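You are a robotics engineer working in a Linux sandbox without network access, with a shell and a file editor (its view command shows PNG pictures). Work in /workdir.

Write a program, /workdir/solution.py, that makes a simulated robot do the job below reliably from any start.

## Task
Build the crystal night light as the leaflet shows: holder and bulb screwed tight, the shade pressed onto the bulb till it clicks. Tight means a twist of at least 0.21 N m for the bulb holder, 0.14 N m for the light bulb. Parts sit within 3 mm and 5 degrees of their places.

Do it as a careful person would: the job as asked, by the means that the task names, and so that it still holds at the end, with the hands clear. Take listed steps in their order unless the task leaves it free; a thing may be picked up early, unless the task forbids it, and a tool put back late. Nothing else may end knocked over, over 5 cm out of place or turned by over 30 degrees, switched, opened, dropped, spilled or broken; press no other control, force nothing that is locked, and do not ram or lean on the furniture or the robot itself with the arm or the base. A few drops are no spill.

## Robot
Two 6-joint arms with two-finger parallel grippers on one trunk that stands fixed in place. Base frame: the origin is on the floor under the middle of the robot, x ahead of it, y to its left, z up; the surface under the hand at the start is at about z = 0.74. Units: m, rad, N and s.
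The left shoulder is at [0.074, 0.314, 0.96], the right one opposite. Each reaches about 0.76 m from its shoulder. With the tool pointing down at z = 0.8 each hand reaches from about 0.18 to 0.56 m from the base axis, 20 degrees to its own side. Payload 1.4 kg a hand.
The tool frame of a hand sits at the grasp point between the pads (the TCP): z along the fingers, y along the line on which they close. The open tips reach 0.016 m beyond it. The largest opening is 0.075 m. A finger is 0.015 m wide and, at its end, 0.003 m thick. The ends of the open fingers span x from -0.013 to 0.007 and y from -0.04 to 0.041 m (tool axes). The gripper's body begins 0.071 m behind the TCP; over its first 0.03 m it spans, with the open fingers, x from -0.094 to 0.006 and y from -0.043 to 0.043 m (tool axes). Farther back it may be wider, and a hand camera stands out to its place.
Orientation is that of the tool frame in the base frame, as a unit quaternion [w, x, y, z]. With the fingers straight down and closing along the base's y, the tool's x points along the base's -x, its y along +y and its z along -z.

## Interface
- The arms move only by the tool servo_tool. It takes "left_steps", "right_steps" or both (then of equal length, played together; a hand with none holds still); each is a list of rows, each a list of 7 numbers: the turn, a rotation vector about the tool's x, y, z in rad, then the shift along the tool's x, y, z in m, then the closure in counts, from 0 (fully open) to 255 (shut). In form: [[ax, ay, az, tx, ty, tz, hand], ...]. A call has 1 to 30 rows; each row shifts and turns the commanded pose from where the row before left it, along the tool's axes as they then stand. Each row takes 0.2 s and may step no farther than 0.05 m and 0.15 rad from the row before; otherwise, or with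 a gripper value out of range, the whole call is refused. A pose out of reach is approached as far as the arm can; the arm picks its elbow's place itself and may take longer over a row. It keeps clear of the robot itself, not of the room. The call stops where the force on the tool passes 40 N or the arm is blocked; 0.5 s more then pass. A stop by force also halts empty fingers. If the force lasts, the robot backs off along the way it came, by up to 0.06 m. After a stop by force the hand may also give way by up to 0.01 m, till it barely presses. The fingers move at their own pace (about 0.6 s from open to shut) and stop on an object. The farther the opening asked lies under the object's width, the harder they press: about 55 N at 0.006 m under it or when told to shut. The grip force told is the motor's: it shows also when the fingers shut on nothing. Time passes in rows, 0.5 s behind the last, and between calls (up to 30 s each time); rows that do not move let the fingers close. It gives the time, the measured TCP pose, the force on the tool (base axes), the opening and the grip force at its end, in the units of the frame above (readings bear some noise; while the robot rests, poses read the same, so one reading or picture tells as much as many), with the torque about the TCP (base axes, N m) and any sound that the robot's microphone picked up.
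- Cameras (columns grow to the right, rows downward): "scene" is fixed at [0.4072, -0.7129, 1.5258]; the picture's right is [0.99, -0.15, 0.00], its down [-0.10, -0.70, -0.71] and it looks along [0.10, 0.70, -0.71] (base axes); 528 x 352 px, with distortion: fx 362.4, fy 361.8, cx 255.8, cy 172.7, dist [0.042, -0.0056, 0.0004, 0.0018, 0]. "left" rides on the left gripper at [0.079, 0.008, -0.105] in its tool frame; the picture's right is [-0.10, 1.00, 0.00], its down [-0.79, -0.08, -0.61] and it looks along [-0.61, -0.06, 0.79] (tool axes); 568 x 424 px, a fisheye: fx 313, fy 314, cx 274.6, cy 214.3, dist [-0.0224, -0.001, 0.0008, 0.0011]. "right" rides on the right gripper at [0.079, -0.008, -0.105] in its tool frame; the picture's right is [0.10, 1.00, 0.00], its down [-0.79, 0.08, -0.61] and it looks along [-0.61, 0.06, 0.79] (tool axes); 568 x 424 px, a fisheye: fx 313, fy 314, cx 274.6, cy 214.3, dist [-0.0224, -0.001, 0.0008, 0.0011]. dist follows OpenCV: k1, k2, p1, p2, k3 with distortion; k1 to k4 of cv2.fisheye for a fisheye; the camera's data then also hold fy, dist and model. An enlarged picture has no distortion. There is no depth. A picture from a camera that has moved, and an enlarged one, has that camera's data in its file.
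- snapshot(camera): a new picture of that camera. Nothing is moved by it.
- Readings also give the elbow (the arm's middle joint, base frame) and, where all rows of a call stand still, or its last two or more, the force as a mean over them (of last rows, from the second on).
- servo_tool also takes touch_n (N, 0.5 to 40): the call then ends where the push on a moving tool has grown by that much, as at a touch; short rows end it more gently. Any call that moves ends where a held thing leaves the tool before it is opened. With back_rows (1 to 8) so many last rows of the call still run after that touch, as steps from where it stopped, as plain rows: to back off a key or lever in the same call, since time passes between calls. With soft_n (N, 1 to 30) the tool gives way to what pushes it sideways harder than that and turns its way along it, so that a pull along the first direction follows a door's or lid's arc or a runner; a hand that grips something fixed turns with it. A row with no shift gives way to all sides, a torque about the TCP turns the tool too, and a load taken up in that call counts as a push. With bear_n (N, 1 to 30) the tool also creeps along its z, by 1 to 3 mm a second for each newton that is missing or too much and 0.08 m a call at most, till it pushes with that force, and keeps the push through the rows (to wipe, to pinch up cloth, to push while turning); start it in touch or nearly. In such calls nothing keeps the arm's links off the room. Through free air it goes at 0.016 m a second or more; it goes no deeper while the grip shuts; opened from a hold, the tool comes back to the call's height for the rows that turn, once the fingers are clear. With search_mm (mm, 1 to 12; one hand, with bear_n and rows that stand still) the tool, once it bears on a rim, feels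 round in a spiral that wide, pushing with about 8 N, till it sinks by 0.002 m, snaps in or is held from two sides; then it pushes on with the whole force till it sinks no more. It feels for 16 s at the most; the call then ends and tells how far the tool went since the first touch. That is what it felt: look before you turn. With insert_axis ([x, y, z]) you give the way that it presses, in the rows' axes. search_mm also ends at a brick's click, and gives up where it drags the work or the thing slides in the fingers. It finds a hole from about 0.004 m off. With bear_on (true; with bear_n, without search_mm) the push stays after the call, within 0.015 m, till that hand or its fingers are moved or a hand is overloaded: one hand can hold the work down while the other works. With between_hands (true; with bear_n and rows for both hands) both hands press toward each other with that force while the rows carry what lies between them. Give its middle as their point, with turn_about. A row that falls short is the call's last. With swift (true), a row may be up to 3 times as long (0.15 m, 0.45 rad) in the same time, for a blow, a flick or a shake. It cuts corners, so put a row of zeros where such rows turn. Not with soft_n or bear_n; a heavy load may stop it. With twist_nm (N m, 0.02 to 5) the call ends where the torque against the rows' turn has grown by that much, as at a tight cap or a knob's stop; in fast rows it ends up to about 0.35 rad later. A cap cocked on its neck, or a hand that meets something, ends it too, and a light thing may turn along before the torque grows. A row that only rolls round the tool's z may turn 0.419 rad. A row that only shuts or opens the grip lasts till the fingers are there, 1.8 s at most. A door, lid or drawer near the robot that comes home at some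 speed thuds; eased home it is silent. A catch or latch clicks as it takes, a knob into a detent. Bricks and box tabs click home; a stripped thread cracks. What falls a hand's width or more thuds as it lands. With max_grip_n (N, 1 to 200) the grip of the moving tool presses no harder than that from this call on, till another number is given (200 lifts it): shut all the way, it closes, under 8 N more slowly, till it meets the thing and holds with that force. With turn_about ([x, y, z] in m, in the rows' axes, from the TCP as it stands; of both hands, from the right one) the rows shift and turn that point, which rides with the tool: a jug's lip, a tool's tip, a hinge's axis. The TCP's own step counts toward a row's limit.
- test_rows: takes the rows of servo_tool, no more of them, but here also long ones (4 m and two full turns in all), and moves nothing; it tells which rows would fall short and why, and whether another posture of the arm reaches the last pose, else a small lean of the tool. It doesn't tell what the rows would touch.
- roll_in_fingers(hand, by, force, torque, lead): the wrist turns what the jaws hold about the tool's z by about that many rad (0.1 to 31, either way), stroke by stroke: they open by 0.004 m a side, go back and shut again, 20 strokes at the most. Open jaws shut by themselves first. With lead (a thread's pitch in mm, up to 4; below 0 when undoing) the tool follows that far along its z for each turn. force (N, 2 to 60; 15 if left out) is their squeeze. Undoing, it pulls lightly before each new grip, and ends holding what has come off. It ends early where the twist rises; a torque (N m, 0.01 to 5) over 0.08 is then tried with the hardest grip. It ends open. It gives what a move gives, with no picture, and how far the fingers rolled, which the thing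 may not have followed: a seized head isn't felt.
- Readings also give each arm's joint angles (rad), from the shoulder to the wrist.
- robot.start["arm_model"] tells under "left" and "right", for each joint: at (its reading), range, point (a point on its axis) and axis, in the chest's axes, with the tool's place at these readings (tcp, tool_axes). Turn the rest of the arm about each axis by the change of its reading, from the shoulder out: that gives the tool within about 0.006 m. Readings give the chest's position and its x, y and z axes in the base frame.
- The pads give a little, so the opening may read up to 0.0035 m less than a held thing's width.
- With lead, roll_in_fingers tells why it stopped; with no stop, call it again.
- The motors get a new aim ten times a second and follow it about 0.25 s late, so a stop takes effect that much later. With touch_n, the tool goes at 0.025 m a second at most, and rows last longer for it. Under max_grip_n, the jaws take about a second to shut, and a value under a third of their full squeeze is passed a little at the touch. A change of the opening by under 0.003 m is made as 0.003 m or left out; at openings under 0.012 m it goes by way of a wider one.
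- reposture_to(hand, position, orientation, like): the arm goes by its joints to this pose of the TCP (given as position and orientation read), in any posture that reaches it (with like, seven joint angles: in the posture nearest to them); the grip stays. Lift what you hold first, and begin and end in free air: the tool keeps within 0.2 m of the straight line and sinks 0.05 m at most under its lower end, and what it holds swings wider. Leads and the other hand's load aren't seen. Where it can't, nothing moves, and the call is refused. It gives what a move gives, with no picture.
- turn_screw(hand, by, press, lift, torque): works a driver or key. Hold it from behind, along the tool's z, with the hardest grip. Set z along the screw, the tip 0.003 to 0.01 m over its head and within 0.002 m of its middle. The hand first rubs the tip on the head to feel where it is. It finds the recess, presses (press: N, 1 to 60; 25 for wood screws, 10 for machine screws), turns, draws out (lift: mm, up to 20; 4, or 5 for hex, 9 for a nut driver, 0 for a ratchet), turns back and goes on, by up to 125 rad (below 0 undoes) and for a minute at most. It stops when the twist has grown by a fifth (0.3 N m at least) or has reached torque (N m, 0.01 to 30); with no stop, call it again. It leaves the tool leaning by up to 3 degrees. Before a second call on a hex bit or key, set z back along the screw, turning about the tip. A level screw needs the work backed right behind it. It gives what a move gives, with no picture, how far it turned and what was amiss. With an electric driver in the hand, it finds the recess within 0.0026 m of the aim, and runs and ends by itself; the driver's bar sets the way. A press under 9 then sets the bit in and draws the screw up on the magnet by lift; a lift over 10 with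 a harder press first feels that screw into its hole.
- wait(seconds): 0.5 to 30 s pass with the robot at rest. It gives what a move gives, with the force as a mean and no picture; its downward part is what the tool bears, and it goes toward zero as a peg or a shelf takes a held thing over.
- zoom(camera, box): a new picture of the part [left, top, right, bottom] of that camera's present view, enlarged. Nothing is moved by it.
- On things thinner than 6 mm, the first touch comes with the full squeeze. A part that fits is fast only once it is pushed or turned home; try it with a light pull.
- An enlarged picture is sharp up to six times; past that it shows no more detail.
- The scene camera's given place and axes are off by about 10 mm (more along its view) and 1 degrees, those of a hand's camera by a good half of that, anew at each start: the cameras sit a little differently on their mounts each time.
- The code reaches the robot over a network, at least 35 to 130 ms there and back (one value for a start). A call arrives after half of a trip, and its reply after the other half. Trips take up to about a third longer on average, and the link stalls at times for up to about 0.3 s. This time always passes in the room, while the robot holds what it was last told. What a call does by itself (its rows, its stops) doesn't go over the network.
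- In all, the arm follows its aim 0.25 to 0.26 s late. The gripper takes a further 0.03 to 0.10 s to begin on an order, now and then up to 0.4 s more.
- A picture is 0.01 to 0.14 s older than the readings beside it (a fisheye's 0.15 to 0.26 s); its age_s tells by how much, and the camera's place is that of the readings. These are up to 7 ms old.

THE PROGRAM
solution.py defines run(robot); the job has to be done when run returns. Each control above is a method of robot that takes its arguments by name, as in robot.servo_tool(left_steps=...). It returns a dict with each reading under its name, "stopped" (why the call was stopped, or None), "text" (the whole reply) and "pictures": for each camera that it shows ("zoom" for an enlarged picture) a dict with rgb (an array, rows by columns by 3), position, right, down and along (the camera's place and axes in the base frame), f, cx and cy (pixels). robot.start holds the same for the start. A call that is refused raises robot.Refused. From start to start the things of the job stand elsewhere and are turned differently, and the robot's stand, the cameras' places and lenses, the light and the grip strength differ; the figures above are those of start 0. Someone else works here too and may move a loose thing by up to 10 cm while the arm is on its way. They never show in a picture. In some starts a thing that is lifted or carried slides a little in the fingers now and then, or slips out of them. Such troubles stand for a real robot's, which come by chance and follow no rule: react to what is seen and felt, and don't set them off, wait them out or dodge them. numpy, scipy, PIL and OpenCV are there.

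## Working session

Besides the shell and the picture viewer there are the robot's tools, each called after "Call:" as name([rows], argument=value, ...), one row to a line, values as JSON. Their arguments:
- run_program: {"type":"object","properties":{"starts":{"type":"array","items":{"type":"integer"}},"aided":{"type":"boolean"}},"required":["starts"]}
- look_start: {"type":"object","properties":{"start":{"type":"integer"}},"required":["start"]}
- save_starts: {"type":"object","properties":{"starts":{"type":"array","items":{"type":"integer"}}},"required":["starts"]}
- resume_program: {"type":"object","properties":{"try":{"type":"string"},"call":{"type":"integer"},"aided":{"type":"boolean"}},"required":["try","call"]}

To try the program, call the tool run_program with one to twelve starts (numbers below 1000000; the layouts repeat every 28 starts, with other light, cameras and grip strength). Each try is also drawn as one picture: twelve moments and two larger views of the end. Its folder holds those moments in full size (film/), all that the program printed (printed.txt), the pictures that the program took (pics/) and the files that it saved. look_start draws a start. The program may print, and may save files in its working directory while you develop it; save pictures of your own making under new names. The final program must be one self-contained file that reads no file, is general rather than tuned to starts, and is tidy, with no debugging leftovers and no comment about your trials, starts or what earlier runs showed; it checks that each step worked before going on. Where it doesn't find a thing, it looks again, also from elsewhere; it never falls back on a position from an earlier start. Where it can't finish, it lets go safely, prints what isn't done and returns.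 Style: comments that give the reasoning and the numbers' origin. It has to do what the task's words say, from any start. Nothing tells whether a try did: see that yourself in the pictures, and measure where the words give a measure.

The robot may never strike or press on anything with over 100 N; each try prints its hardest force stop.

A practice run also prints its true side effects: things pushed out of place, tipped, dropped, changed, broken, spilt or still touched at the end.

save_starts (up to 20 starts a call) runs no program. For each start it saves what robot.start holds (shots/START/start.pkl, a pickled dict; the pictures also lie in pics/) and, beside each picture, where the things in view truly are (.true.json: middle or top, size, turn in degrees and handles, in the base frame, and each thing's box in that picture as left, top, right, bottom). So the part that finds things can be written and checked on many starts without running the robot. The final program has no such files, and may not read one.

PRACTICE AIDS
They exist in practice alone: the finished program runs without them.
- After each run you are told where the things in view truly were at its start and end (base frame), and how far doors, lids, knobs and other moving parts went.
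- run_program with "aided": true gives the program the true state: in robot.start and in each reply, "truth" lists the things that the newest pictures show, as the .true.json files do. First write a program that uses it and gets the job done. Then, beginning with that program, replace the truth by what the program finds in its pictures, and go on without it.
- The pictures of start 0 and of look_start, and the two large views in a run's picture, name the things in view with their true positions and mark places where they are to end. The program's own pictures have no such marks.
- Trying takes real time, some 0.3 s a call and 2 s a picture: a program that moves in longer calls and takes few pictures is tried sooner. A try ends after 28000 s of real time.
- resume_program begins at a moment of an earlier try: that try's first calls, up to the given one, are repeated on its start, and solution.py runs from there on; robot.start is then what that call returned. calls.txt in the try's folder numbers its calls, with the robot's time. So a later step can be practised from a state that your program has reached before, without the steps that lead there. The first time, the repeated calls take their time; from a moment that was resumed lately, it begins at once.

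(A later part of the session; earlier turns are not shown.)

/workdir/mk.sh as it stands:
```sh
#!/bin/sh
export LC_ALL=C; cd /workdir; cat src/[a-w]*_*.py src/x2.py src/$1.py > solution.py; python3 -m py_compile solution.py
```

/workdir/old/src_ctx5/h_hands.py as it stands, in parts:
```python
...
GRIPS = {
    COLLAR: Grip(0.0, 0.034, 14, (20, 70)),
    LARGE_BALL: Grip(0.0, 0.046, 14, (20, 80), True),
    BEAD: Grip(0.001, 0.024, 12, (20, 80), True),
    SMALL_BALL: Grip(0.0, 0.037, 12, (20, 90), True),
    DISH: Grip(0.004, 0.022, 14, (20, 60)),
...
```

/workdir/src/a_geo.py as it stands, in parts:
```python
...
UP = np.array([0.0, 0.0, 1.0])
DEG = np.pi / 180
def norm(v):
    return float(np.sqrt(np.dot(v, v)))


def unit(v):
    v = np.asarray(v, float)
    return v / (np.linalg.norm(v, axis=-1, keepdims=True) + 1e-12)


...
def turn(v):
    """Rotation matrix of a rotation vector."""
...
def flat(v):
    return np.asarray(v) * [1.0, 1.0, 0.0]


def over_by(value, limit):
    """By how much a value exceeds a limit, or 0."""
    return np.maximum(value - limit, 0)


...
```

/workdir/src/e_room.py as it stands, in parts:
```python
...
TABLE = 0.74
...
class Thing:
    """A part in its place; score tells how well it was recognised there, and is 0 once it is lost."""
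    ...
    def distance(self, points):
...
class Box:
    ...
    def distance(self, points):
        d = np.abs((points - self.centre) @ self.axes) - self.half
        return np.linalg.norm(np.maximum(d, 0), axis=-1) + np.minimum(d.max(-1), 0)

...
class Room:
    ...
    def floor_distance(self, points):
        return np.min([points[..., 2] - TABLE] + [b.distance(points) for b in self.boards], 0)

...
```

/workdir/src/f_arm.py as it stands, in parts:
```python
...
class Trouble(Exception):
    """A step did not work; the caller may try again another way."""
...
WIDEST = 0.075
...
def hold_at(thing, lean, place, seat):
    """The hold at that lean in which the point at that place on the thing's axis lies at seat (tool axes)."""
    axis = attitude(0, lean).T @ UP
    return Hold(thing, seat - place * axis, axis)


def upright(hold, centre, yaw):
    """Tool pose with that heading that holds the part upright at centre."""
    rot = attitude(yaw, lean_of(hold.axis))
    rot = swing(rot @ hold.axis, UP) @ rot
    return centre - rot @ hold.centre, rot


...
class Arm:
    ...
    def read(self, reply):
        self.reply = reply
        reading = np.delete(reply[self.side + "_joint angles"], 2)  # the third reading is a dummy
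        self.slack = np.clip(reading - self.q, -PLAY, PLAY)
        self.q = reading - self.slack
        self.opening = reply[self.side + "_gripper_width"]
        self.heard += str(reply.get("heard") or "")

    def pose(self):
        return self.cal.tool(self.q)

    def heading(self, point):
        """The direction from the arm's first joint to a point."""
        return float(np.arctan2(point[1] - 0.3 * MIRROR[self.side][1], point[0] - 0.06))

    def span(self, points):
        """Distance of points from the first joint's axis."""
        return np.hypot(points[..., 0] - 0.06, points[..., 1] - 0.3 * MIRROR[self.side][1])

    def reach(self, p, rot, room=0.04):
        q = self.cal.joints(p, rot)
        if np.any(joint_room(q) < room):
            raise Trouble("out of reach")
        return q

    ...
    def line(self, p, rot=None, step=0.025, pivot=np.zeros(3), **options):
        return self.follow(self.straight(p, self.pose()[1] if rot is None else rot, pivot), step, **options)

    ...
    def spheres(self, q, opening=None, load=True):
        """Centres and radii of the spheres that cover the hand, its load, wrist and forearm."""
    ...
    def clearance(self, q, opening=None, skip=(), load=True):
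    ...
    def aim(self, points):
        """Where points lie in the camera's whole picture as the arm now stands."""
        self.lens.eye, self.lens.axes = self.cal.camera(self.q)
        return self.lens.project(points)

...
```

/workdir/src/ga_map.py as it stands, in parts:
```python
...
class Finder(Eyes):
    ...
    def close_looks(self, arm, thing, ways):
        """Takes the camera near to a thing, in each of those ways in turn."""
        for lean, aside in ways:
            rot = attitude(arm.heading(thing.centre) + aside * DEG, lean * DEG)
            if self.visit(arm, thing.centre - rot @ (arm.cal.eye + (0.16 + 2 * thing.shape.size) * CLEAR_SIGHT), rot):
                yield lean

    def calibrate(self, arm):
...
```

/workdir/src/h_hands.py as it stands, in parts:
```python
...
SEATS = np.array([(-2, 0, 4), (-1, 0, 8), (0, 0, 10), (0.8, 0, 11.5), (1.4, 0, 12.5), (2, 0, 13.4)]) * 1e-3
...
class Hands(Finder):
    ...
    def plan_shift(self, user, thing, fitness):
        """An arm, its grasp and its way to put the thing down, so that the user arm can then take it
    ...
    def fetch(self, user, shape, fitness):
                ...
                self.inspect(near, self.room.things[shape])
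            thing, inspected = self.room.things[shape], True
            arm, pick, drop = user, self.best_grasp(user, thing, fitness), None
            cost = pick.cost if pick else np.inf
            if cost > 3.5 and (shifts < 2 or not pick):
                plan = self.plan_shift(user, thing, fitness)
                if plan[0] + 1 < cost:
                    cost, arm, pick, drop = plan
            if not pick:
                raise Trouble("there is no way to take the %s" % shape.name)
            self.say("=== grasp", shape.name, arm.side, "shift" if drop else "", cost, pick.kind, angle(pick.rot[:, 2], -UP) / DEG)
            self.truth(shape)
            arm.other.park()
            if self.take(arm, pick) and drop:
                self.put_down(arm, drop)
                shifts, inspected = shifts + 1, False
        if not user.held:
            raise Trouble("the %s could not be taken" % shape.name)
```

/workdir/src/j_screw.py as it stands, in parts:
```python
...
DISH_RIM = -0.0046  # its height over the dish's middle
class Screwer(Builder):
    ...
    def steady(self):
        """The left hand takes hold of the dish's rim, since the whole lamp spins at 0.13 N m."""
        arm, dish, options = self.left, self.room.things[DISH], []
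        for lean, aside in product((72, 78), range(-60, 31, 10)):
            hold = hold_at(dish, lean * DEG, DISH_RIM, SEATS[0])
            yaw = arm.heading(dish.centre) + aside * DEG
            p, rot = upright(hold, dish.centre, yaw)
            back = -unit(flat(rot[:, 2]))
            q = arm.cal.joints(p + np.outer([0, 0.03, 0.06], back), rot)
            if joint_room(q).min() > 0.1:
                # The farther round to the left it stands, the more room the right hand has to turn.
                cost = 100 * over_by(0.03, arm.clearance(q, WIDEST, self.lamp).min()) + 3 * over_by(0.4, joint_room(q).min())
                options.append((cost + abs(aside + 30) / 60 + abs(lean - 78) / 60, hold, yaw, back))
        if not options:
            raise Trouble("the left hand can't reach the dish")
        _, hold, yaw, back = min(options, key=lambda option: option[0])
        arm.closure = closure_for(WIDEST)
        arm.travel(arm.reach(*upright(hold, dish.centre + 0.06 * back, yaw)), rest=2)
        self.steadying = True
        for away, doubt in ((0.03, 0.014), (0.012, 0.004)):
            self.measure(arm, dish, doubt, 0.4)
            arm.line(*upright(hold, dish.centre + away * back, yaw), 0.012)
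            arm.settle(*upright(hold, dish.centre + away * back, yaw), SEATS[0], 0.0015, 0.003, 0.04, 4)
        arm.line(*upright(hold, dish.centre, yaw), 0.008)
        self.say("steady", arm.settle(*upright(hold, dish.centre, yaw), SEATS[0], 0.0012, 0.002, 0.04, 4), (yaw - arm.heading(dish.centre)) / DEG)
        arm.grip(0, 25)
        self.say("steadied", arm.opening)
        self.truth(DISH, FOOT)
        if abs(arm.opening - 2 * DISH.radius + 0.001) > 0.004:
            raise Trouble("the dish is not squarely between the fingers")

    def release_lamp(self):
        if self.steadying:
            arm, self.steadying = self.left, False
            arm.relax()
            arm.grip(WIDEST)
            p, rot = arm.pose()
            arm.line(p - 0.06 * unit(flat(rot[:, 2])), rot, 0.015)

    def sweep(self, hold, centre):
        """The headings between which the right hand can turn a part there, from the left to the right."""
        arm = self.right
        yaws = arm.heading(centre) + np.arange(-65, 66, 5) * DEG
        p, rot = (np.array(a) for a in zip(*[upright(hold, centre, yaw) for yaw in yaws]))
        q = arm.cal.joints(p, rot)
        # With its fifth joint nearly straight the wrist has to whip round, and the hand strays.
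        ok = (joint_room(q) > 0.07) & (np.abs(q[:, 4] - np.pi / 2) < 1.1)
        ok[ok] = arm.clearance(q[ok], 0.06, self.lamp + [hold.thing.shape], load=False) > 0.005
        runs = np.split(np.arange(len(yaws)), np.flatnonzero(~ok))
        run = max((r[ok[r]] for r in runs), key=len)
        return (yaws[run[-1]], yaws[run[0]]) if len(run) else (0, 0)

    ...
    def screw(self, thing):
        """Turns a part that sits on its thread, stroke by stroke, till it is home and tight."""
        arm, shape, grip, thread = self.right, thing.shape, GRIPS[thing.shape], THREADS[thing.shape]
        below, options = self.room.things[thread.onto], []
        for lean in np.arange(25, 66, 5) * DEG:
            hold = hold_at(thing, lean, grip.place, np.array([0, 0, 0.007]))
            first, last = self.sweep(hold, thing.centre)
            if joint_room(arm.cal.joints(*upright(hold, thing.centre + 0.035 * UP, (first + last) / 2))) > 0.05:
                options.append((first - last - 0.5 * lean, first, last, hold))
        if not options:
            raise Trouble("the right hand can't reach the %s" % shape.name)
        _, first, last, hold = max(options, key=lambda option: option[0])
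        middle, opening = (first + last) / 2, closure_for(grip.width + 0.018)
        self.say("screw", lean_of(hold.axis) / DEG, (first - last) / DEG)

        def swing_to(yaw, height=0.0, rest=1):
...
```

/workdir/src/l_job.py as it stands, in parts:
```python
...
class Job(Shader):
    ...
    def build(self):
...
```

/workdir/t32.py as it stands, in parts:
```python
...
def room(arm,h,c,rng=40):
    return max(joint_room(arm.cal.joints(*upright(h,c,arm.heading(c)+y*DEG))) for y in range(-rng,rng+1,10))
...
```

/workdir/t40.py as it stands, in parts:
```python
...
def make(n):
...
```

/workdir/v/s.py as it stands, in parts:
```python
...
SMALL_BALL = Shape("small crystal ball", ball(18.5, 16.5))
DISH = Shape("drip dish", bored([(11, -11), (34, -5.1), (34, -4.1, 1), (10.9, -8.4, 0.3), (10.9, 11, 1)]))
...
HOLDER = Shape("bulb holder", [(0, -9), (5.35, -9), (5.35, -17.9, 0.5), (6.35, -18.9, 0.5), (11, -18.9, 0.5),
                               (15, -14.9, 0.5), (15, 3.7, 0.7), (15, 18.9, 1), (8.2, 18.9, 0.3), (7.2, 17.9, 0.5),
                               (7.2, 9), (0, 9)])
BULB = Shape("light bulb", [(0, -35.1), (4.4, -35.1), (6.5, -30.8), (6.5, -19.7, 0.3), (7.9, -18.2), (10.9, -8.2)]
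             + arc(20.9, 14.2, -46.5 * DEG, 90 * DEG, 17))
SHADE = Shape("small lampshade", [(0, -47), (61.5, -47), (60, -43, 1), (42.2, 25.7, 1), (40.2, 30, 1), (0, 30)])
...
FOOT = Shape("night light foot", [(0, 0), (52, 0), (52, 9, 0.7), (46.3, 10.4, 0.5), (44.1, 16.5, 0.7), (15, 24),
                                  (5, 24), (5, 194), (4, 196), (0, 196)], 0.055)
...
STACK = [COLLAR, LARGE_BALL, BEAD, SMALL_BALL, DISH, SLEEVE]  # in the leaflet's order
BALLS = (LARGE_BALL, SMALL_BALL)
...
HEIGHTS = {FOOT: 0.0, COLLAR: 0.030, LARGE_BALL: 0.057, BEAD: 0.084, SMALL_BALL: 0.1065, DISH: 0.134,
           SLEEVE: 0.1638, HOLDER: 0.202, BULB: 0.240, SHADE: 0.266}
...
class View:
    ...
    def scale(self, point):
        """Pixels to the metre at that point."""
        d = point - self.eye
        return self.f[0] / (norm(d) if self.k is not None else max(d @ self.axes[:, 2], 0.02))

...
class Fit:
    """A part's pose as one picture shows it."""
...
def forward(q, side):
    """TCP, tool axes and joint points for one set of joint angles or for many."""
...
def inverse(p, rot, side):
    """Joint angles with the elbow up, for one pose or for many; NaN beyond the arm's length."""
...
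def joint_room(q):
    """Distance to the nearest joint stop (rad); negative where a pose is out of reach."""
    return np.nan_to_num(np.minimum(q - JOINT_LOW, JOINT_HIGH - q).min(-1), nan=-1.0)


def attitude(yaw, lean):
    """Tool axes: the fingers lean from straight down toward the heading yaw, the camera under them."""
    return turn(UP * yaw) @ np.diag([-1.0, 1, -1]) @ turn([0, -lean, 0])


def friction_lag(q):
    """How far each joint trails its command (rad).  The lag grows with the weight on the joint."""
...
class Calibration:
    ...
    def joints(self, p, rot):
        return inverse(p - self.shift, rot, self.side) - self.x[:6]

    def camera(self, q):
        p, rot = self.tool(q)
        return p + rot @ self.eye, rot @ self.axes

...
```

```bash
cd /workdir && sleep 10; cat /tmp/a.txt; python3 -c "
from t40 import *
j=make(17);t=j.room.things[SMALL_BALL];print(t.centre,t.axis,j.left.span(t.centre))
for s,t in j.room.things.items(): print(s.name,t.centre)
"
```

```text
--- 0 foot [0.46 0.  ] cost 11.6
   drag left [ 0.4  -0.06] cost 0.0 h 0.07 0.2s
   collar 2.0 lean25 s5 gap0.002 (0.3s);   l ball 0.1 lean40 s0 gap0.002 (0.4s);   s bead 2.2 lean40 s4 gap0.002 (0.4s);   l ball 1.4 lean55 s0 gap0.002 (0.3s);   p dish 0.6 lean40 s2 gap0.002 (0.3s);   sleeve 0.1 lean40 s0 gap0.002 (0.4s);   holder 2.0 lean90 s1 (0.1s);   t bulb 1.0 lean75 s0 (0.1s);   pshade 2.2 lean45 s2 F28 (0.1s);
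--- 1 foot [ 0.54 -0.05] cost 28.9
   drag left [ 0.37 -0.1 ] cost 1.1 h 0.1 0.2s
   collar 1.9 lean25 s5 gap0.002 (0.3s);   l ball 0.6 lean40 s0 gap0.002 (0.4s);   s bead 1.4 lean40 s4 gap0.002 (0.3s);   l ball 0.2 lean40 s0 gap0.002 (0.4s);   p dish 0.6 lean40 s2 gap0.002 (0.3s);   sleeve 2.9 lean85 s3 gap0.002 (0.2s);   holder 1.3 lean60 s0 (0.1s);   t bulb 1.0 lean80 s1 (0.1s);   pshade 1.8 lean45 s2 F30 (0.1s);
--- 2 foot [0.46 0.03] cost 11.3
   drag left [0.35 0.  ] cost 0.0 h 0.07 0.2s
   collar 2.1 lean35 s4 gap0.002 (0.4s);   l ball 0.1 lean40 s0 gap0.002 (0.4s);   s bead 1.8 lean45 s4 gap0.002 (0.3s);   l ball 0.2 lean40 s0 gap0.002 (0.4s);   p dish 0.8 lean30 s2 gap0.002 (0.4s);   sleeve 0.5 lean40 s0 gap0.002 (0.4s);   holder inf -> shift 2.2 right (2.5s);   t bulb 0.3 lean55 s0 (0.1s);   pshade 2.3 lean45 s2 F28 (0.1s);
--- 3 foot [ 0.61 -0.05] cost 52.2
   drag left [ 0.4  -0.06] cost 0.0 h 0.07 0.2s
   collar 1.7 lean40 s5 gap0.002 (0.3s);   l ball 0.3 lean40 s0 gap0.002 (0.4s);   s bead 1.3 lean40 s4 gap0.002 (0.4s);   l ball 0.3 lean40 s0 gap0.002 (0.4s);   p dish 1.6 lean50 s2 gap0.002 (0.2s);   sleeve 0.1 lean40 s0 gap0.002 (0.4s);   holder 0.9 lean90 s0 (0.1s);   t bulb 0.5 lean55 s0 (0.2s);   pshade 2.2 lean45 s2 F28 (0.1s);
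--- 4 foot [0.47 0.04] cost 14.3
   drag left [0.34 0.01] cost 0.0 h 0.07 0.2s
   collar 2.7 lean20 s4 gap0.002 (0.2s);   l ball 0.3 lean40 s0 gap0.002 (0.4s);   s bead 2.7 lean30 s4 gap0.002 (0.4s);   l ball 0.7 lean20 s0 gap0.002 (0.4s);   p dish 1.0 lean40 s2 gap0.002 (0.4s);   sleeve 1.4 lean80 s1 gap0.002 (0.3s);   holder inf -> shift 2.2 right (2.5s);   t bulb 2.9 lean90 s2 (0.1s);   pshade 2.2 lean45 s2 F28 (0.1s);
--- 5 foot [0.43 0.09] cost 8.5
   drag right [0.33 0.02] cost 0.0 h 0.07 0.2s
   collar 2.0 lean40 s5 gap0.002 (0.4s);   l ball 0.5 lean40 s0 gap0.002 (0.5s);   s bead 1.6 lean25 s4 gap0.002 (0.4s);   l ball 0.3 lean40 s0 gap0.002 (0.4s);   p dish 1.7 lean25 s2 gap0.002 (0.3s);   sleeve 0.1 lean40 s0 gap0.002 (0.4s);   holder 0.3 lean70 s0 (0.1s);   t bulb inf -> shift 2.4 right (0.5s);   pshade 2.2 lean45 s2 F28 (0.1s);
--- 6 foot [0.41 0.05] cost 4.4
   drag left [0.34 0.01] cost 0.0 h 0.07 0.2s
   collar 3.1 lean20 s5 gap0.002 (0.1s);   l ball 0.3 lean40 s0 gap0.002 (0.4s);   s bead 2.3 lean30 s4 gap0.002 (0.3s);   l ball 0.2 lean40 s0 gap0.002 (0.4s);   p dish 1.0 lean40 s2 gap0.002 (0.4s);   sleeve 0.2 lean35 s0 gap0.002 (0.4s);   holder inf -> shift 3.4 right (1.9s);   t bulb inf -> shift 2.3 right (0.4s);   pshade 2.2 lean45 s2 F28 (0.1s);
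--- 7 foot [0.4  0.14] cost 11.6
   drag right [0.32 0.03] cost 0.0 h 0.085 0.2s
   collar 1.9 lean40 s3 gap0.002 (0.5s);   l ball 0.4 lean40 s0 gap0.002 (0.5s);   s bead 1.5 lean40 s4 gap0.002 (0.4s);   l ball 0.6 lean45 s0 gap0.002 (0.4s);   p dish 2.7 lean25 s2 gap0.002 (0.3s);   sleeve 0.4 lean40 s0 gap0.002 (0.4s);   holder 0.5 lean85 s0 (0.1s);   t bulb 0.4 lean65 s0 (0.2s);   pshade 2.2 lean45 s2 F28 (0.1s);
--- 8 foot [0.53 0.09] cost 28.9
   drag right [0.31 0.07] cost 1.1 h 0.1 0.2s
   collar 2.3 lean40 s5 gap0.002 (0.4s);   l ball 0.6 lean40 s0 gap0.002 (0.4s);   s bead 1.7 lean30 s4 gap0.002 (0.4s);   l ball 0.7 lean45 s0 gap0.002 (0.4s);   p dish 1.5 lean25 s2 gap0.002 (0.3s);   sleeve 0.1 lean40 s0 gap0.002 (0.4s);   holder 3.0 lean65 s1 (0.1s);   t bulb 0.5 lean60 s0 (0.1s);   pshade 2.4 lean50 s2 F25 (0.1s);
--- 9 foot [ 0.33 -0.12] cost 1.6
   drag left [ 0.34 -0.1 ] cost 0.0 h 0.07 0.2s
   collar 1.8 lean40 s5 gap0.002 (0.4s);   l ball 0.1 lean40 s0 gap0.002 (0.4s);   s bead 1.4 lean30 s4 gap0.002 (0.4s);   l ball 2.1 lean25 s3 gap0.002 (0.3s);   p dish 0.7 lean40 s2 gap0.002 (0.3s);   sleeve 1.1 lean80 s1 gap0.002 (0.2s);   holder inf -> shift 2.4 right (1.9s);   t bulb inf -> shift 2.4 right (0.4s);   pshade 2.1 lean45 s2 F30 (0.1s);
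[0.67 0.18 0.76] [-0.16 -0.83  0.53] 0.6260031948800262
night light foot [ 0.52 -0.07  0.74]
bronze collar [0.42 0.31 0.75]
large crystal ball [0.34 0.29 0.77]
brass bead [0.31 0.2  0.75]
small crystal ball [0.67 0.18 0.76]
drip dish [0.4  0.21 0.76]
candle sleeve [0.35 0.1  0.77]
bulb holder [ 0.31 -0.27  0.76]
light bulb [ 0.4  -0.47  0.76]
small lampshade [ 0.54 -0.25  0.79]
```

```bash
cd /workdir && python3 - <<'E'
s=open('src/h_hands.py').read()
old='''            if not pick:
                raise Trouble("there is no way to take the %s" % shape.name)
'''
new='''            if not pick and shape in BALLS:  # a ball can be brought nearer without regard to its bore
                thing.axis = UP
                cost, arm, pick, drop = self.plan_shift(user, thing, fitness)
            if not pick:
                raise Trouble("there is no way to take the %s" % shape.name)
'''
assert old in s
open('src/h_hands.py','w').write(s.replace(old,new))
s=open('src/ga_map.py').read()
s=s.replace("                yield lean\n","                yield lean, aside\n")
open('src/ga_map.py','w').write(s)
E
cat > t41.py <<'E'
# dry run with ideal kinematics and stubbed vision: catches programming errors
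import t40,dev,sys,traceback
from t40 import *
class Sim(FakeRobot):
    class Refused(Exception): pass
    def __init__(s,j,start): s.j=j;s.start=start;s.q={a.side:a.q.copy() for a in (j.left,j.right)};s.w={'left':.075,'right':.075};s.t=0;s.n=0;s.strokes=0;s.cl={'left':0,'right':0};s.c=dict(s.q)
    def servo_tool(s,left_steps=None,right_steps=None,**o):
        side='left' if left_steps else 'right';rows=left_steps or right_steps;p,R,_=forward(s.c[side],side);stopped=None;r={};s.n+=1
        assert 1<=len(rows)<=30
        for row in rows:
            if norm(np.array(row[:3]))>.15 or norm(np.array(row[3:6]))>.05: raise s.Refused('row too long %s'%row)
            if row[6]==255 and s.cl[side]!=255 or (row[6]==255 and 'max_grip_n' in o and s.w[side]==0):
                p0=forward(s.q[side],side)[0];d,sh=min(((t.distance(p0+R[:,2]*.006),i,k) for i,(k,t) in enumerate(s.j.room.things.items())))[::2]
                s.w[side]=0 if d>.004 else .009 if sh is FOOT else .067 if s.j.steadying and side=='left' else GRIPS[sh].width-.001
            elif row[6]<255: s.w[side]=.075*(1-row[6]/255)
            s.cl[side]=row[6]
            if 'twist_nm' in o and o['twist_nm']>.2: stopped='twist';break
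            p,R=p+R@row[3:6],R@turn(np.array(row[:3]));q=inverse(p,R,side)
            if joint_room(q)<0: r['out of reach']=1;print('OUT OF REACH',q);break
            s.c[side]=q;s.t+=.2;lag=friction_lag(q);s.q[side]=np.clip(s.q[side],q-lag,q+lag)
        if stopped or r: s.c=dict(s.q)
        s.t+=.6
        for k in s.q: r.update({k+'_joint angles':np.insert(s.q[k],2,0),k+'_gripper_width':s.w[k],k+'_grasp_force':0,k+'_contact_force':np.zeros(3),k+'_torque':np.zeros(3)})
        if sys._getframe(2).f_code.co_name=='press': r['heard']='snap'
        return dict(r,stopped=stopped,time=s.t)
class V: pass
def zoom(a,c,r):
    u=a.aim(c);half=np.clip(r*a.lens.scale(c),48,200)
    if np.any(np.abs(u-a.lens.size/2)>a.lens.size/2+half/2): raise Trouble("out of the camera's view")
    v=V();v.tool=a.pose();v.eye=a.cal.camera(a.q)[0];return v
Arm.zoom=zoom
dev.mouths=lambda v,f:[f]
for n in map(int,sys.argv[1:]):
    j=make(n);j.robot=j.left.robot=j.right.robot=R=Sim(j,j.robot.start)
    for a in (j.left,j.right): a.command=a.q.copy()
    def match(view,shape,centre,axes,doubt,lean=0,j=j):
        t=j.room.things.get(shape);f=sys._getframe(1).f_code.co_name
        if f=='identify': return Fit(shape,centre,t.axis,.9)
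        return Fit(shape,centre,axes[len(axes)//2 if len(axes)==9 else 0],.6 if f=='inspect' else .9)
    j.match=match;j.scan=lambda *a:None;j.survey=lambda a:None;j.checkpoint=lambda n:None
    dev.refine=lambda v,f,*a:f
    j.say=lambda *w: print('  ',int(R.t),*[x if not isinstance(x,float) else round(x,2) for x in w]) if str(w[0])[:3] in('TRO','SET','LOC','pre','scr') or 'shift' in [str(x) for x in w] else None
    t0=time.time();print('---',n)
    try: j.build()
    except Exception: print(traceback.format_exc()[-1500:])
    print('   end',len(j.lamp),'t',int(R.t),'calls',R.n,'cpu',int(time.time()-t0),flush=True)
E
timeout 550 python3 t41.py 0 17 9 2>&1 | tail -60
```

```text
--- 0
   266 screw 25.0 0.0
Traceback (most recent call last):
  File "/workdir/t41.py", line 44, in <module>
    try: j.build()
         ~~~~~~~^^
  File "<string>", line 52, in build
  File "<string>", line 25, in attempt
  File "<string>", line 212, in screw_in
  File "<string>", line 174, in screw
ZeroDivisionError: float division by zero

   end 8 t 275 calls 165 cpu 3
--- 17
   145 === grasp small crystal ball left shift 0.12 (40, np.int64(0)) 40.0
   296 screw 25.0 0.0
Traceback (most recent call last):
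  File "/workdir/t41.py", line 44, in <module>
    try: j.build()
         ~~~~~~~^^
  File "<string>", line 52, in build
  File "<string>", line 25, in attempt
  File "<string>", line 212, in screw_in
  File "<string>", line 174, in screw
ZeroDivisionError: float division by zero

   end 8 t 306 calls 182 cpu 4
--- 9
   224 === grasp bulb holder right shift 2.39 (-90, np.int64(0)) 0.0
   289 screw 45.0 15.0
   714 === grasp light bulb right shift 2.36 (-75, np.int64(0)) 2.7
   778 screw 25.0 130.0
   end 10 t 972 calls 605 cpu 9
```

```bash
cd /workdir && cat > t42.py <<'E'
from t40 import *
j=make(0);th=j.room.things
for site in ([.4,-.06],[.34,-.1],[.36,0],[.3,.06]):
  for s in [FOOT]+STACK+[HOLDER]: th[s]=Thing(s,np.r_[site,TABLE+HEIGHTS[s]],UP)
  j.lamp=[FOOT]+STACK+[HOLDER]
  for aside in (None,-50,-30,0):
    L=j.left;dish=th[DISH]
    L.q=L.reach(np.array([0.25,0.52,1.0]),attitude(0.8,0.5)) if aside is None else L.cal.joints(*upright(hold_at(dish,78*DEG,DISH_RIM,SEATS[0]),dish.centre,L.heading(dish.centre)+aside*DEG));L.opening=.068
    out=[]
    for lean in (25,35,45,55,65):
        hold=hold_at(th[HOLDER],lean*DEG,.003,np.array([0,0,.007]));f,l=j.sweep(hold,th[HOLDER].centre+.006*UP);out.append(int((f-l)/DEG))
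    print(site,aside,'room %.2f'%joint_room(L.q),out)
E
python3 t42.py
```

```text
[0.4, -0.06] None room 0.65 [130, 130, 130, 130, 119]
[0.4, -0.06] -50 room 0.41 [0, 9, 14, 14, 14]
[0.4, -0.06] -30 room 0.56 [0, 0, 5, 5, 0]
[0.4, -0.06] 0 room 0.39 [0, 0, 0, 0, 0]
[0.34, -0.1] None room 0.65 [130, 130, 130, 130, 110]
[0.34, -0.1] -50 room 0.41 [0, 10, 15, 20, 20]
[0.34, -0.1] -30 room 0.54 [0, 10, 15, 15, 5]
[0.34, -0.1] 0 room 0.37 [0, 0, 0, 0, 0]
[0.36, 0] None room 0.65 [130, 130, 130, 130, 119]
[0.36, 0] -50 room 0.36 [0, 10, 20, 20, 20]
[0.36, 0] -30 room 0.42 [0, 10, 15, 15, 10]
[0.36, 0] 0 room 0.22 [0, 0, 0, 0, 0]
[0.3, 0.06] None room 0.65 [130, 130, 130, 130, 119]
[0.3, 0.06] -50 room 0.27 [0, 9, 14, 20, 14]
[0.3, 0.06] -30 room 0.17 [0, 9, 14, 19, 14]
[0.3, 0.06] 0 room -0.01 [0, 0, 0, 0, 0]
```

```bash
cd /workdir && sed -i 's/ok\[ok\] = arm.clearance(q\[ok\], 0.06, self.lamp + \[hold.thing.shape\], load=False) > 0.005/ok[ok] = arm.clearance(q[ok], GRIPS[shape].width + 0.018, self.lamp + [shape], load=False) > 0.003/; s/^        arm = self.right$/        arm, shape = self.right, hold.thing.shape/' src/j_screw.py && grep -n "arm, shape = self.right" src/j_screw.py && cat > t42.py <<'E'
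from t40 import *
j=make(0);th=j.room.things
for s in (BULB,SHADE): del th[s]
for site in ([.4,-.06],[.34,-.1],[.36,0],[.3,.06]):
  for s in [FOOT]+STACK+[HOLDER,BULB]: th[s]=Thing(s,np.r_[site,TABLE+HEIGHTS[s]],UP)
  j.lamp=[FOOT]+STACK+[HOLDER,BULB]
  for ll,aside in product((84,90,96),(-60,-45,-30)):
    L=j.left;dish=th[DISH]
    L.q=L.cal.joints(*upright(hold_at(dish,ll*DEG,DISH_RIM,np.array([0,0,.008])),dish.centre,L.heading(dish.centre)+aside*DEG));L.opening=.068
    out=[]
    for s in (HOLDER,BULB):
      for lean in (25,35,45,55,65):
        hold=hold_at(th[s],lean*DEG,GRIPS[s].place,np.array([0,0,.007]));f,l=j.sweep(hold,th[s].centre);out.append(int((f-l)/DEG))
    c,r=L.spheres(L.q)
    print(site,ll,aside,'room %.2f'%joint_room(L.q),'q5 %.2f'%L.q[4],'floor %.0f'%((j.room.floor_distance(c)-r).min()*1000),'walls %.0f'%((np.min([w.distance(c) for w in j.room.walls],0)-r).min()*1000),out)
E
python3 t42.py
```

```text
64:        arm, shape = self.right, hold.thing.shape
[0.4, -0.06] 84 -60 room 0.17 q5 0.21 floor 39 walls 178 [130, 130, 100, 95, 89, 130, 130, 130, 130, 119]
[0.4, -0.06] 84 -45 room 0.45 q5 0.49 floor 39 walls 157 [130, 130, 85, 80, 74, 130, 130, 130, 130, 119]
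[0.4, -0.06] 84 -30 room 0.31 q5 0.82 floor 39 walls 119 [130, 130, 70, 65, 59, 130, 130, 130, 130, 119]
[0.4, -0.06] 90 -60 room 0.13 q5 0.17 floor 26 walls 174 [130, 130, 130, 115, 99, 130, 130, 130, 130, 119]
[0.4, -0.06] 90 -45 room 0.16 q5 0.47 floor 26 walls 141 [130, 130, 130, 100, 84, 130, 130, 130, 130, 119]
[0.4, -0.06] 90 -30 room 0.05 q5 0.80 floor 26 walls 102 [130, 130, 130, 85, 70, 130, 130, 130, 130, 119]
[0.4, -0.06] 96 -60 room -0.37 q5 0.19 floor 14 walls 167 [130, 130, 130, 130, 119, 130, 130, 130, 130, 119]
[0.4, -0.06] 96 -45 room -0.17 q5 0.47 floor 14 walls 133 [130, 130, 130, 130, 104, 130, 130, 130, 130, 119]
[0.4, -0.06] 96 -30 room -0.19 q5 0.80 floor 14 walls 91 [130, 130, 130, 130, 89, 130, 130, 130, 130, 119]
[0.34, -0.1] 84 -60 room 0.17 q5 0.21 floor 39 walls 134 [130, 130, 105, 105, 94, 130, 130, 130, 130, 110]
[0.34, -0.1] 84 -45 room 0.45 q5 0.48 floor 39 walls 126 [130, 130, 90, 90, 80, 130, 130, 130, 130, 110]
[0.34, -0.1] 84 -30 room 0.29 q5 0.81 floor 39 walls 96 [130, 130, 75, 75, 65, 130, 130, 130, 130, 110]
[0.34, -0.1] 90 -60 room 0.13 q5 0.16 floor 26 walls 134 [130, 130, 130, 120, 105, 130, 130, 130, 130, 110]
[0.34, -0.1] 90 -45 room 0.14 q5 0.46 floor 26 walls 114 [130, 130, 130, 105, 90, 130, 130, 130, 130, 110]
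[0.34, -0.1] 90 -30 room 0.03 q5 0.79 floor 26 walls 77 [130, 130, 130, 90, 75, 130, 130, 130, 130, 110]
[0.34, -0.1] 96 -60 room -0.41 q5 0.19 floor 14 walls 133 [130, 130, 130, 130, 110, 130, 130, 130, 130, 110]
[0.34, -0.1] 96 -45 room -0.19 q5 0.46 floor 14 walls 104 [130, 130, 130, 130, 110, 130, 130, 130, 130, 110]
[0.34, -0.1] 96 -30 room -0.22 q5 0.79 floor 14 walls 64 [130, 130, 130, 130, 94, 130, 130, 130, 130, 110]
[0.36, 0] 84 -60 room 0.12 q5 0.16 floor 33 walls 150 [130, 130, 105, 105, 99, 130, 130, 130, 130, 119]
[0.36, 0] 84 -45 room 0.37 q5 0.43 floor 33 walls 120 [130, 130, 90, 90, 84, 130, 130, 130, 130, 119]
[0.36, 0] 84 -30 room 0.13 q5 0.76 floor 39 walls 84 [130, 130, 75, 75, 70, 130, 130, 130, 130, 119]
[0.36, 0] 90 -60 room 0.07 q5 0.10 floor 25 walls 137 [130, 130, 130, 120, 110, 130, 130, 130, 130, 119]
[0.36, 0] 90 -45 room -0.04 q5 0.40 floor 24 walls 97 [130, 130, 130, 105, 94, 130, 130, 130, 130, 119]
[0.36, 0] 90 -30 room -0.17 q5 0.74 floor 26 walls 61 [130, 130, 130, 90, 80, 130, 130, 130, 130, 119]
[0.36, 0] 96 -60 room -0.86 q5 0.14 floor 14 walls 141 [130, 130, 130, 130, 119, 130, 130, 130, 130, 119]
[0.36, 0] 96 -45 room -0.44 q5 0.40 floor 14 walls 86 [130, 130, 130, 130, 115, 130, 130, 130, 130, 119]
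[0.36, 0] 96 -30 room -0.45 q5 0.74 floor 14 walls 45 [130, 130, 130, 130, 99, 130, 130, 130, 130, 119]
[0.3, 0.06] 84 -60 room 0.07 q5 0.10 floor 37 walls 92 [130, 130, 120, 115, 109, 130, 130, 130, 130, 119]
[0.3, 0.06] 84 -45 room 0.27 q5 0.31 floor 39 walls 76 [130, 130, 105, 100, 94, 130, 130, 130, 130, 119]
[0.3, 0.06] 84 -30 room -0.10 q5 0.64 floor 39 walls 44 [130, 130, 90, 85, 79, 130, 130, 130, 130, 119]
[0.3, 0.06] 90 -60 room -1.08 q5 0.02 floor 26 walls 90 [130, 130, 130, 130, 119, 130, 130, 130, 130, 119]
[0.3, 0.06] 90 -45 room -0.32 q5 0.27 floor 26 walls 46 [130, 130, 130, 120, 104, 130, 130, 130, 130, 119]
[0.3, 0.06] 90 -30 room -0.52 q5 0.61 floor 26 walls 26 [130, 130, 130, 105, 89, 130, 130, 130, 130, 119]
[0.3, 0.06] 96 -60 room -1.32 q5 0.11 floor 14 walls 90 [130, 130, 130, 130, 119, 130, 130, 130, 130, 119]
[0.3, 0.06] 96 -45 room -0.90 q5 0.27 floor 14 walls 25 [130, 130, 130, 130, 119, 130, 130, 130, 130, 119]
[0.3, 0.06] 96 -30 room -0.88 q5 0.61 floor 14 walls -5 [130, 130, 130, 130, 109, 130, 130, 130, 130, 119]
```

```bash
cd /workdir && python3 - <<'E'
s=open('src/j_screw.py').read()
old=s[s.index("        arm, dish, options = self.left"):s.index("        if not options:\n            raise Trouble(\"the left hand")]
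new='''        arm, dish, seat, options = self.left, self.room.things[DISH], np.array([-0.003, 0, 0.008]), []
        for lean, aside in product((80, 84), range(-55, -14, 5)):
            hold = hold_at(dish, lean * DEG, DISH_RIM, seat)
            yaw = arm.heading(dish.centre) + aside * DEG
            p, rot = upright(hold, dish.centre, yaw)
            back = -unit(flat(rot[:, 2]))
            q = arm.cal.joints(p + np.outer([0, 0.03, 0.055], back), rot)
            if joint_room(q).min() > 0.05:
                # The flatter it lies and the farther round to the left, the more room the right hand has to turn.
                cost = (100 * over_by(0.025, arm.clearance(q, WIDEST, self.lamp).min()) + 3 * over_by(0.25, joint_room(q).min())
                        + 3 * over_by(0.5, q[:, 4].min()) + (aside + 55) / 60 + (84 - lean) / 5)
                options.append((cost, hold, yaw, back))
'''
s=s.replace(old,new)
s=s.replace("dish.centre + 0.06 * back","dish.centre + 0.055 * back").replace("yaw), SEATS[0], 0.00","yaw), seat, 0.00").replace("arm.line(p - 0.06 * unit(flat(rot[:, 2])), rot, 0.015)","arm.line(p - 0.05 * unit(flat(rot[:, 2])), rot, 0.015)")
s=s.replace("            if joint_room(arm.cal.joints(*upright(hold, thing.centre + 0.035 * UP, (first + last) / 2))) > 0.05:","            above = arm.cal.joints(*upright(hold, thing.centre + 0.035 * UP, (first + last) / 2))\n            if first - last > 35 * DEG and joint_room(above) > 0.05:")
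open('src/j_screw.py','w').write(s)
E
(timeout 550 python3 t41.py 0 1 2 3 4 5 6 7 8 9 > /tmp/a.txt 2>&1 &) ; timeout 550 python3 t41.py 10 11 12 13 14 15 16 17 18 19 > /tmp/b.txt 2>&1; sleep 15; cat /tmp/a.txt /tmp/b.txt | grep -v grasp | tr '\n' ' ' | sed 's/---/\n/g' | sed 's/  */ /g'
```

```text
 0 266 TROUBLE the dish is not squarely between the fingers 277 TROUBLE the dish is not squarely between the fingers 288 TROUBLE the dish is not squarely between the fingers 299 TROUBLE the dish is not squarely between the fingers 310 TROUBLE the dish is not squarely between the fingers 321 TROUBLE the dish is not squarely between the fingers 332 TROUBLE the dish is not squarely between the fingers Stopped, because the dish is not squarely between the fingers. Not done: screw the bulb holder tight; screw the light bulb tight; press the shade on. end 8 t 342 calls 213 cpu 4 
 1 287 TROUBLE the dish is not squarely between the fingers 298 TROUBLE the dish is not squarely between the fingers 309 TROUBLE the dish is not squarely between the fingers 320 TROUBLE the dish is not squarely between the fingers 331 TROUBLE the dish is not squarely between the fingers 342 TROUBLE the dish is not squarely between the fingers 353 TROUBLE the dish is not squarely between the fingers Stopped, because the dish is not squarely between the fingers. Not done: screw the bulb holder tight; screw the light bulb tight; press the shade on. end 8 t 363 calls 218 cpu 4 
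 2 293 TROUBLE the dish is not squarely between the fingers 304 TROUBLE the dish is not squarely between the fingers 315 TROUBLE the dish is not squarely between the fingers 326 TROUBLE the dish is not squarely between the fingers 337 TROUBLE the dish is not squarely between the fingers 348 TROUBLE the dish is not squarely between the fingers 359 TROUBLE the dish is not squarely between the fingers Stopped, because the dish is not squarely between the fingers. Not done: screw the bulb holder tight; screw the light bulb tight; press the shade on. end 8 t 369 calls 230 cpu 8 
 3 278 TROUBLE the dish is not squarely between the fingers 289 TROUBLE the dish is not squarely between the fingers 300 TROUBLE the dish is not squarely between the fingers 311 TROUBLE the dish is not squarely between the fingers 322 TROUBLE the dish is not squarely between the fingers 333 TROUBLE the dish is not squarely between the fingers 344 TROUBLE the dish is not squarely between the fingers Stopped, because the dish is not squarely between the fingers. Not done: screw the bulb holder tight; screw the light bulb tight; press the shade on. end 8 t 354 calls 218 cpu 4 
 4 305 screw 25.0 130.0 524 screw 25.0 130.0 end 10 t 722 calls 338 cpu 10 
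 5 271 screw 25.0 130.0 510 screw 25.0 130.0 end 10 t 706 calls 339 cpu 9 
 6 295 screw 25.0 130.0 537 screw 25.0 130.0 end 10 t 735 calls 354 cpu 11 
 7 275 screw 25.0 130.0 489 screw 25.0 130.0 end 10 t 684 calls 325 cpu 7 
 8 279 screw 25.0 130.0 493 screw 25.0 130.0 end 10 t 694 calls 321 cpu 7 
 10 293 TROUBLE the dish is not squarely between the fingers 304 TROUBLE the dish is not squarely between the fingers 315 TROUBLE the dish is not squarely between the fingers 326 TROUBLE the dish is not squarely between the fingers 337 TROUBLE the dish is not squarely between the fingers 348 TROUBLE the dish is not squarely between the fingers 359 TROUBLE the dish is not squarely between the fingers Stopped, because the dish is not squarely between the fingers. Not done: screw the bulb holder tight; screw the light bulb tight; press the shade on. end 8 t 369 calls 227 cpu 5 
 11 270 TROUBLE the dish is not squarely between the fingers 282 TROUBLE the dish is not squarely between the fingers 294 TROUBLE the dish is not squarely between the fingers 306 TROUBLE the dish is not squarely between the fingers 318 TROUBLE the dish is not squarely between the fingers 331 TROUBLE the dish is not squarely between the fingers 343 TROUBLE the dish is not squarely between the fingers Stopped, because the dish is not squarely between the fingers. Not done: screw the bulb holder tight; screw the light bulb tight; press the shade on. end 8 t 353 calls 222 cpu 6 
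 12 281 TROUBLE the dish is not squarely between the fingers 292 TROUBLE the dish is not squarely between the fingers 303 TROUBLE the dish is not squarely between the fingers 314 TROUBLE the dish is not squarely between the fingers 325 TROUBLE the dish is not squarely between the fingers 336 TROUBLE the dish is not squarely between the fingers 347 TROUBLE the dish is not squarely between the fingers Stopped, because the dish is not squarely between the fingers. Not done: screw the bulb holder tight; screw the light bulb tight; press the shade on. end 8 t 358 calls 218 cpu 4 
 13 272 screw 25.0 130.0 486 screw 25.0 130.0 end 10 t 683 calls 321 cpu 8 
 14 274 TROUBLE the dish is not squarely between the fingers 285 TROUBLE the dish is not squarely between the fingers 296 TROUBLE the dish is not squarely between the fingers 307 TROUBLE the dish is not squarely between the fingers 318 TROUBLE the dish is not squarely between the fingers 329 TROUBLE the dish is not squarely between the fingers 340 TROUBLE the dish is not squarely between the fingers Stopped, because the dish is not squarely between the fingers. Not done: screw the bulb holder tight; screw the light bulb tight; press the shade on. end 8 t 350 calls 218 cpu 5 
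 15 OUT OF REACH [ 0.43 nan nan nan 1.48 -1.15] 140 TROUBLE the arm was stopped on its way OUT OF REACH [ 0.43 nan nan nan 1.48 -1.15] 145 TROUBLE the arm was stopped on its way OUT OF REACH [ 0.43 nan nan nan 1.48 -1.15] 151 TROUBLE the arm was stopped on its way OUT OF REACH [ 0.43 nan nan nan 1.48 -1.15] 156 TROUBLE the arm was stopped on its way OUT OF REACH [ 0.43 nan nan nan 1.48 -1.15] 162 TROUBLE the arm was stopped on its way OUT OF REACH [ 0.43 nan nan nan 1.48 -1.15] 167 TROUBLE the arm was stopped on its way OUT OF REACH [ 0.43 nan nan nan 1.48 -1.15] 173 TROUBLE the arm was stopped on its way Stopped, because the arm was stopped on its way. Not done: put the small crystal ball on the rod; put the drip dish on the rod; put the candle sleeve on the rod; screw the bulb holder tight; screw the light bulb tight; press the shade on. end 4 t 177 calls 98 cpu 3 
 16 270 TROUBLE the dish is not squarely between the fingers 281 TROUBLE the dish is not squarely between the fingers 292 TROUBLE the dish is not squarely between the fingers 303 TROUBLE the dish is not squarely between the fingers 314 TROUBLE the dish is not squarely between the fingers 325 TROUBLE the dish is not squarely between the fingers 336 TROUBLE the dish is not squarely between the fingers Stopped, because the dish is not squarely between the fingers. Not done: screw the bulb holder tight; screw the light bulb tight; press the shade on. end 8 t 346 calls 215 cpu 5 
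 17 297 TROUBLE the dish is not squarely between the fingers 308 TROUBLE the dish is not squarely between the fingers 319 TROUBLE the dish is not squarely between the fingers 330 TROUBLE the dish is not squarely between the fingers 341 TROUBLE the dish is not squarely between the fingers 352 TROUBLE the dish is not squarely between the fingers 363 TROUBLE the dish is not squarely between the fingers Stopped, because the dish is not squarely between the fingers. Not done: screw the bulb holder tight; screw the light bulb tight; press the shade on. end 8 t 373 calls 230 cpu 5 
 18 251 screw 25.0 130.0 468 screw 25.0 130.0 end 10 t 667 calls 304 cpu 7 
 19 272 screw 25.0 130.0 486 TROUBLE the dish is not squarely between the fingers 497 TROUBLE the dish is not squarely between the fingers 508 TROUBLE the dish is not squarely between the fingers 519 TROUBLE the dish is not squarely between the fingers 530 TROUBLE the dish is not squarely between the fingers 541 TROUBLE the dish is not squarely between the fingers 552 TROUBLE the dish is not squarely between the fingers Stopped, because the dish is not squarely between the fingers. Not done: screw the light bulb tight; press the shade on. end 9 t 562 calls 291 cpu 7 
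```

```bash
cd /workdir && sed -i "s/s.w\[side\]=0 if d>.004 else .009 if sh is FOOT else .067 if s.j.steadying and side=='left' else GRIPS\[sh\].width-.001/s.w[side]=0 if d>.004 else .067 if s.j.steadying and side=='left' else .009 if sh is FOOT else GRIPS[sh].width-.001/" t41.py && (timeout 550 python3 t41.py 0 1 2 3 9 > /tmp/a.txt 2>&1 &) ; timeout 550 python3 t41.py 10 11 12 16 19 > /tmp/b.txt 2>&1; sleep 12; cat /tmp/a.txt /tmp/b.txt | grep -v grasp | tr '\n' ' ' | sed 's/---/\n/g' | sed 's/  */ /g' | cut -c1-300; ./mk.sh e0
```

```text
 0 266 screw 25.0 130.0 480 screw 25.0 130.0 end 10 t 675 calls 316 cpu 6 
 1 287 screw 25.0 130.0 500 screw 25.0 130.0 end 10 t 694 calls 322 cpu 6 
 2 293 screw 25.0 130.0 506 screw 25.0 130.0 end 10 t 701 calls 335 cpu 10 
 3 278 screw 25.0 130.0 493 screw 25.0 130.0 end 10 t 688 calls 322 cpu 6 
 9 289 screw 25.0 130.0 528 screw 25.0 130.0 end 10 t 719 calls 340 cpu 8 
 10 293 screw 25.0 130.0 508 screw 25.0 130.0 end 10 t 703 calls 330 cpu 7 
 11 270 screw 25.0 130.0 486 screw 25.0 130.0 end 10 t 681 calls 321 cpu 8 
 12 281 screw 25.0 130.0 497 screw 25.0 130.0 end 10 t 691 calls 323 cpu 6 
 16 270 screw 25.0 130.0 484 screw 25.0 130.0 end 10 t 678 calls 319 cpu 7 
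 19 272 screw 25.0 130.0 486 screw 25.0 130.0 end 10 t 681 calls 318 cpu 7 
```

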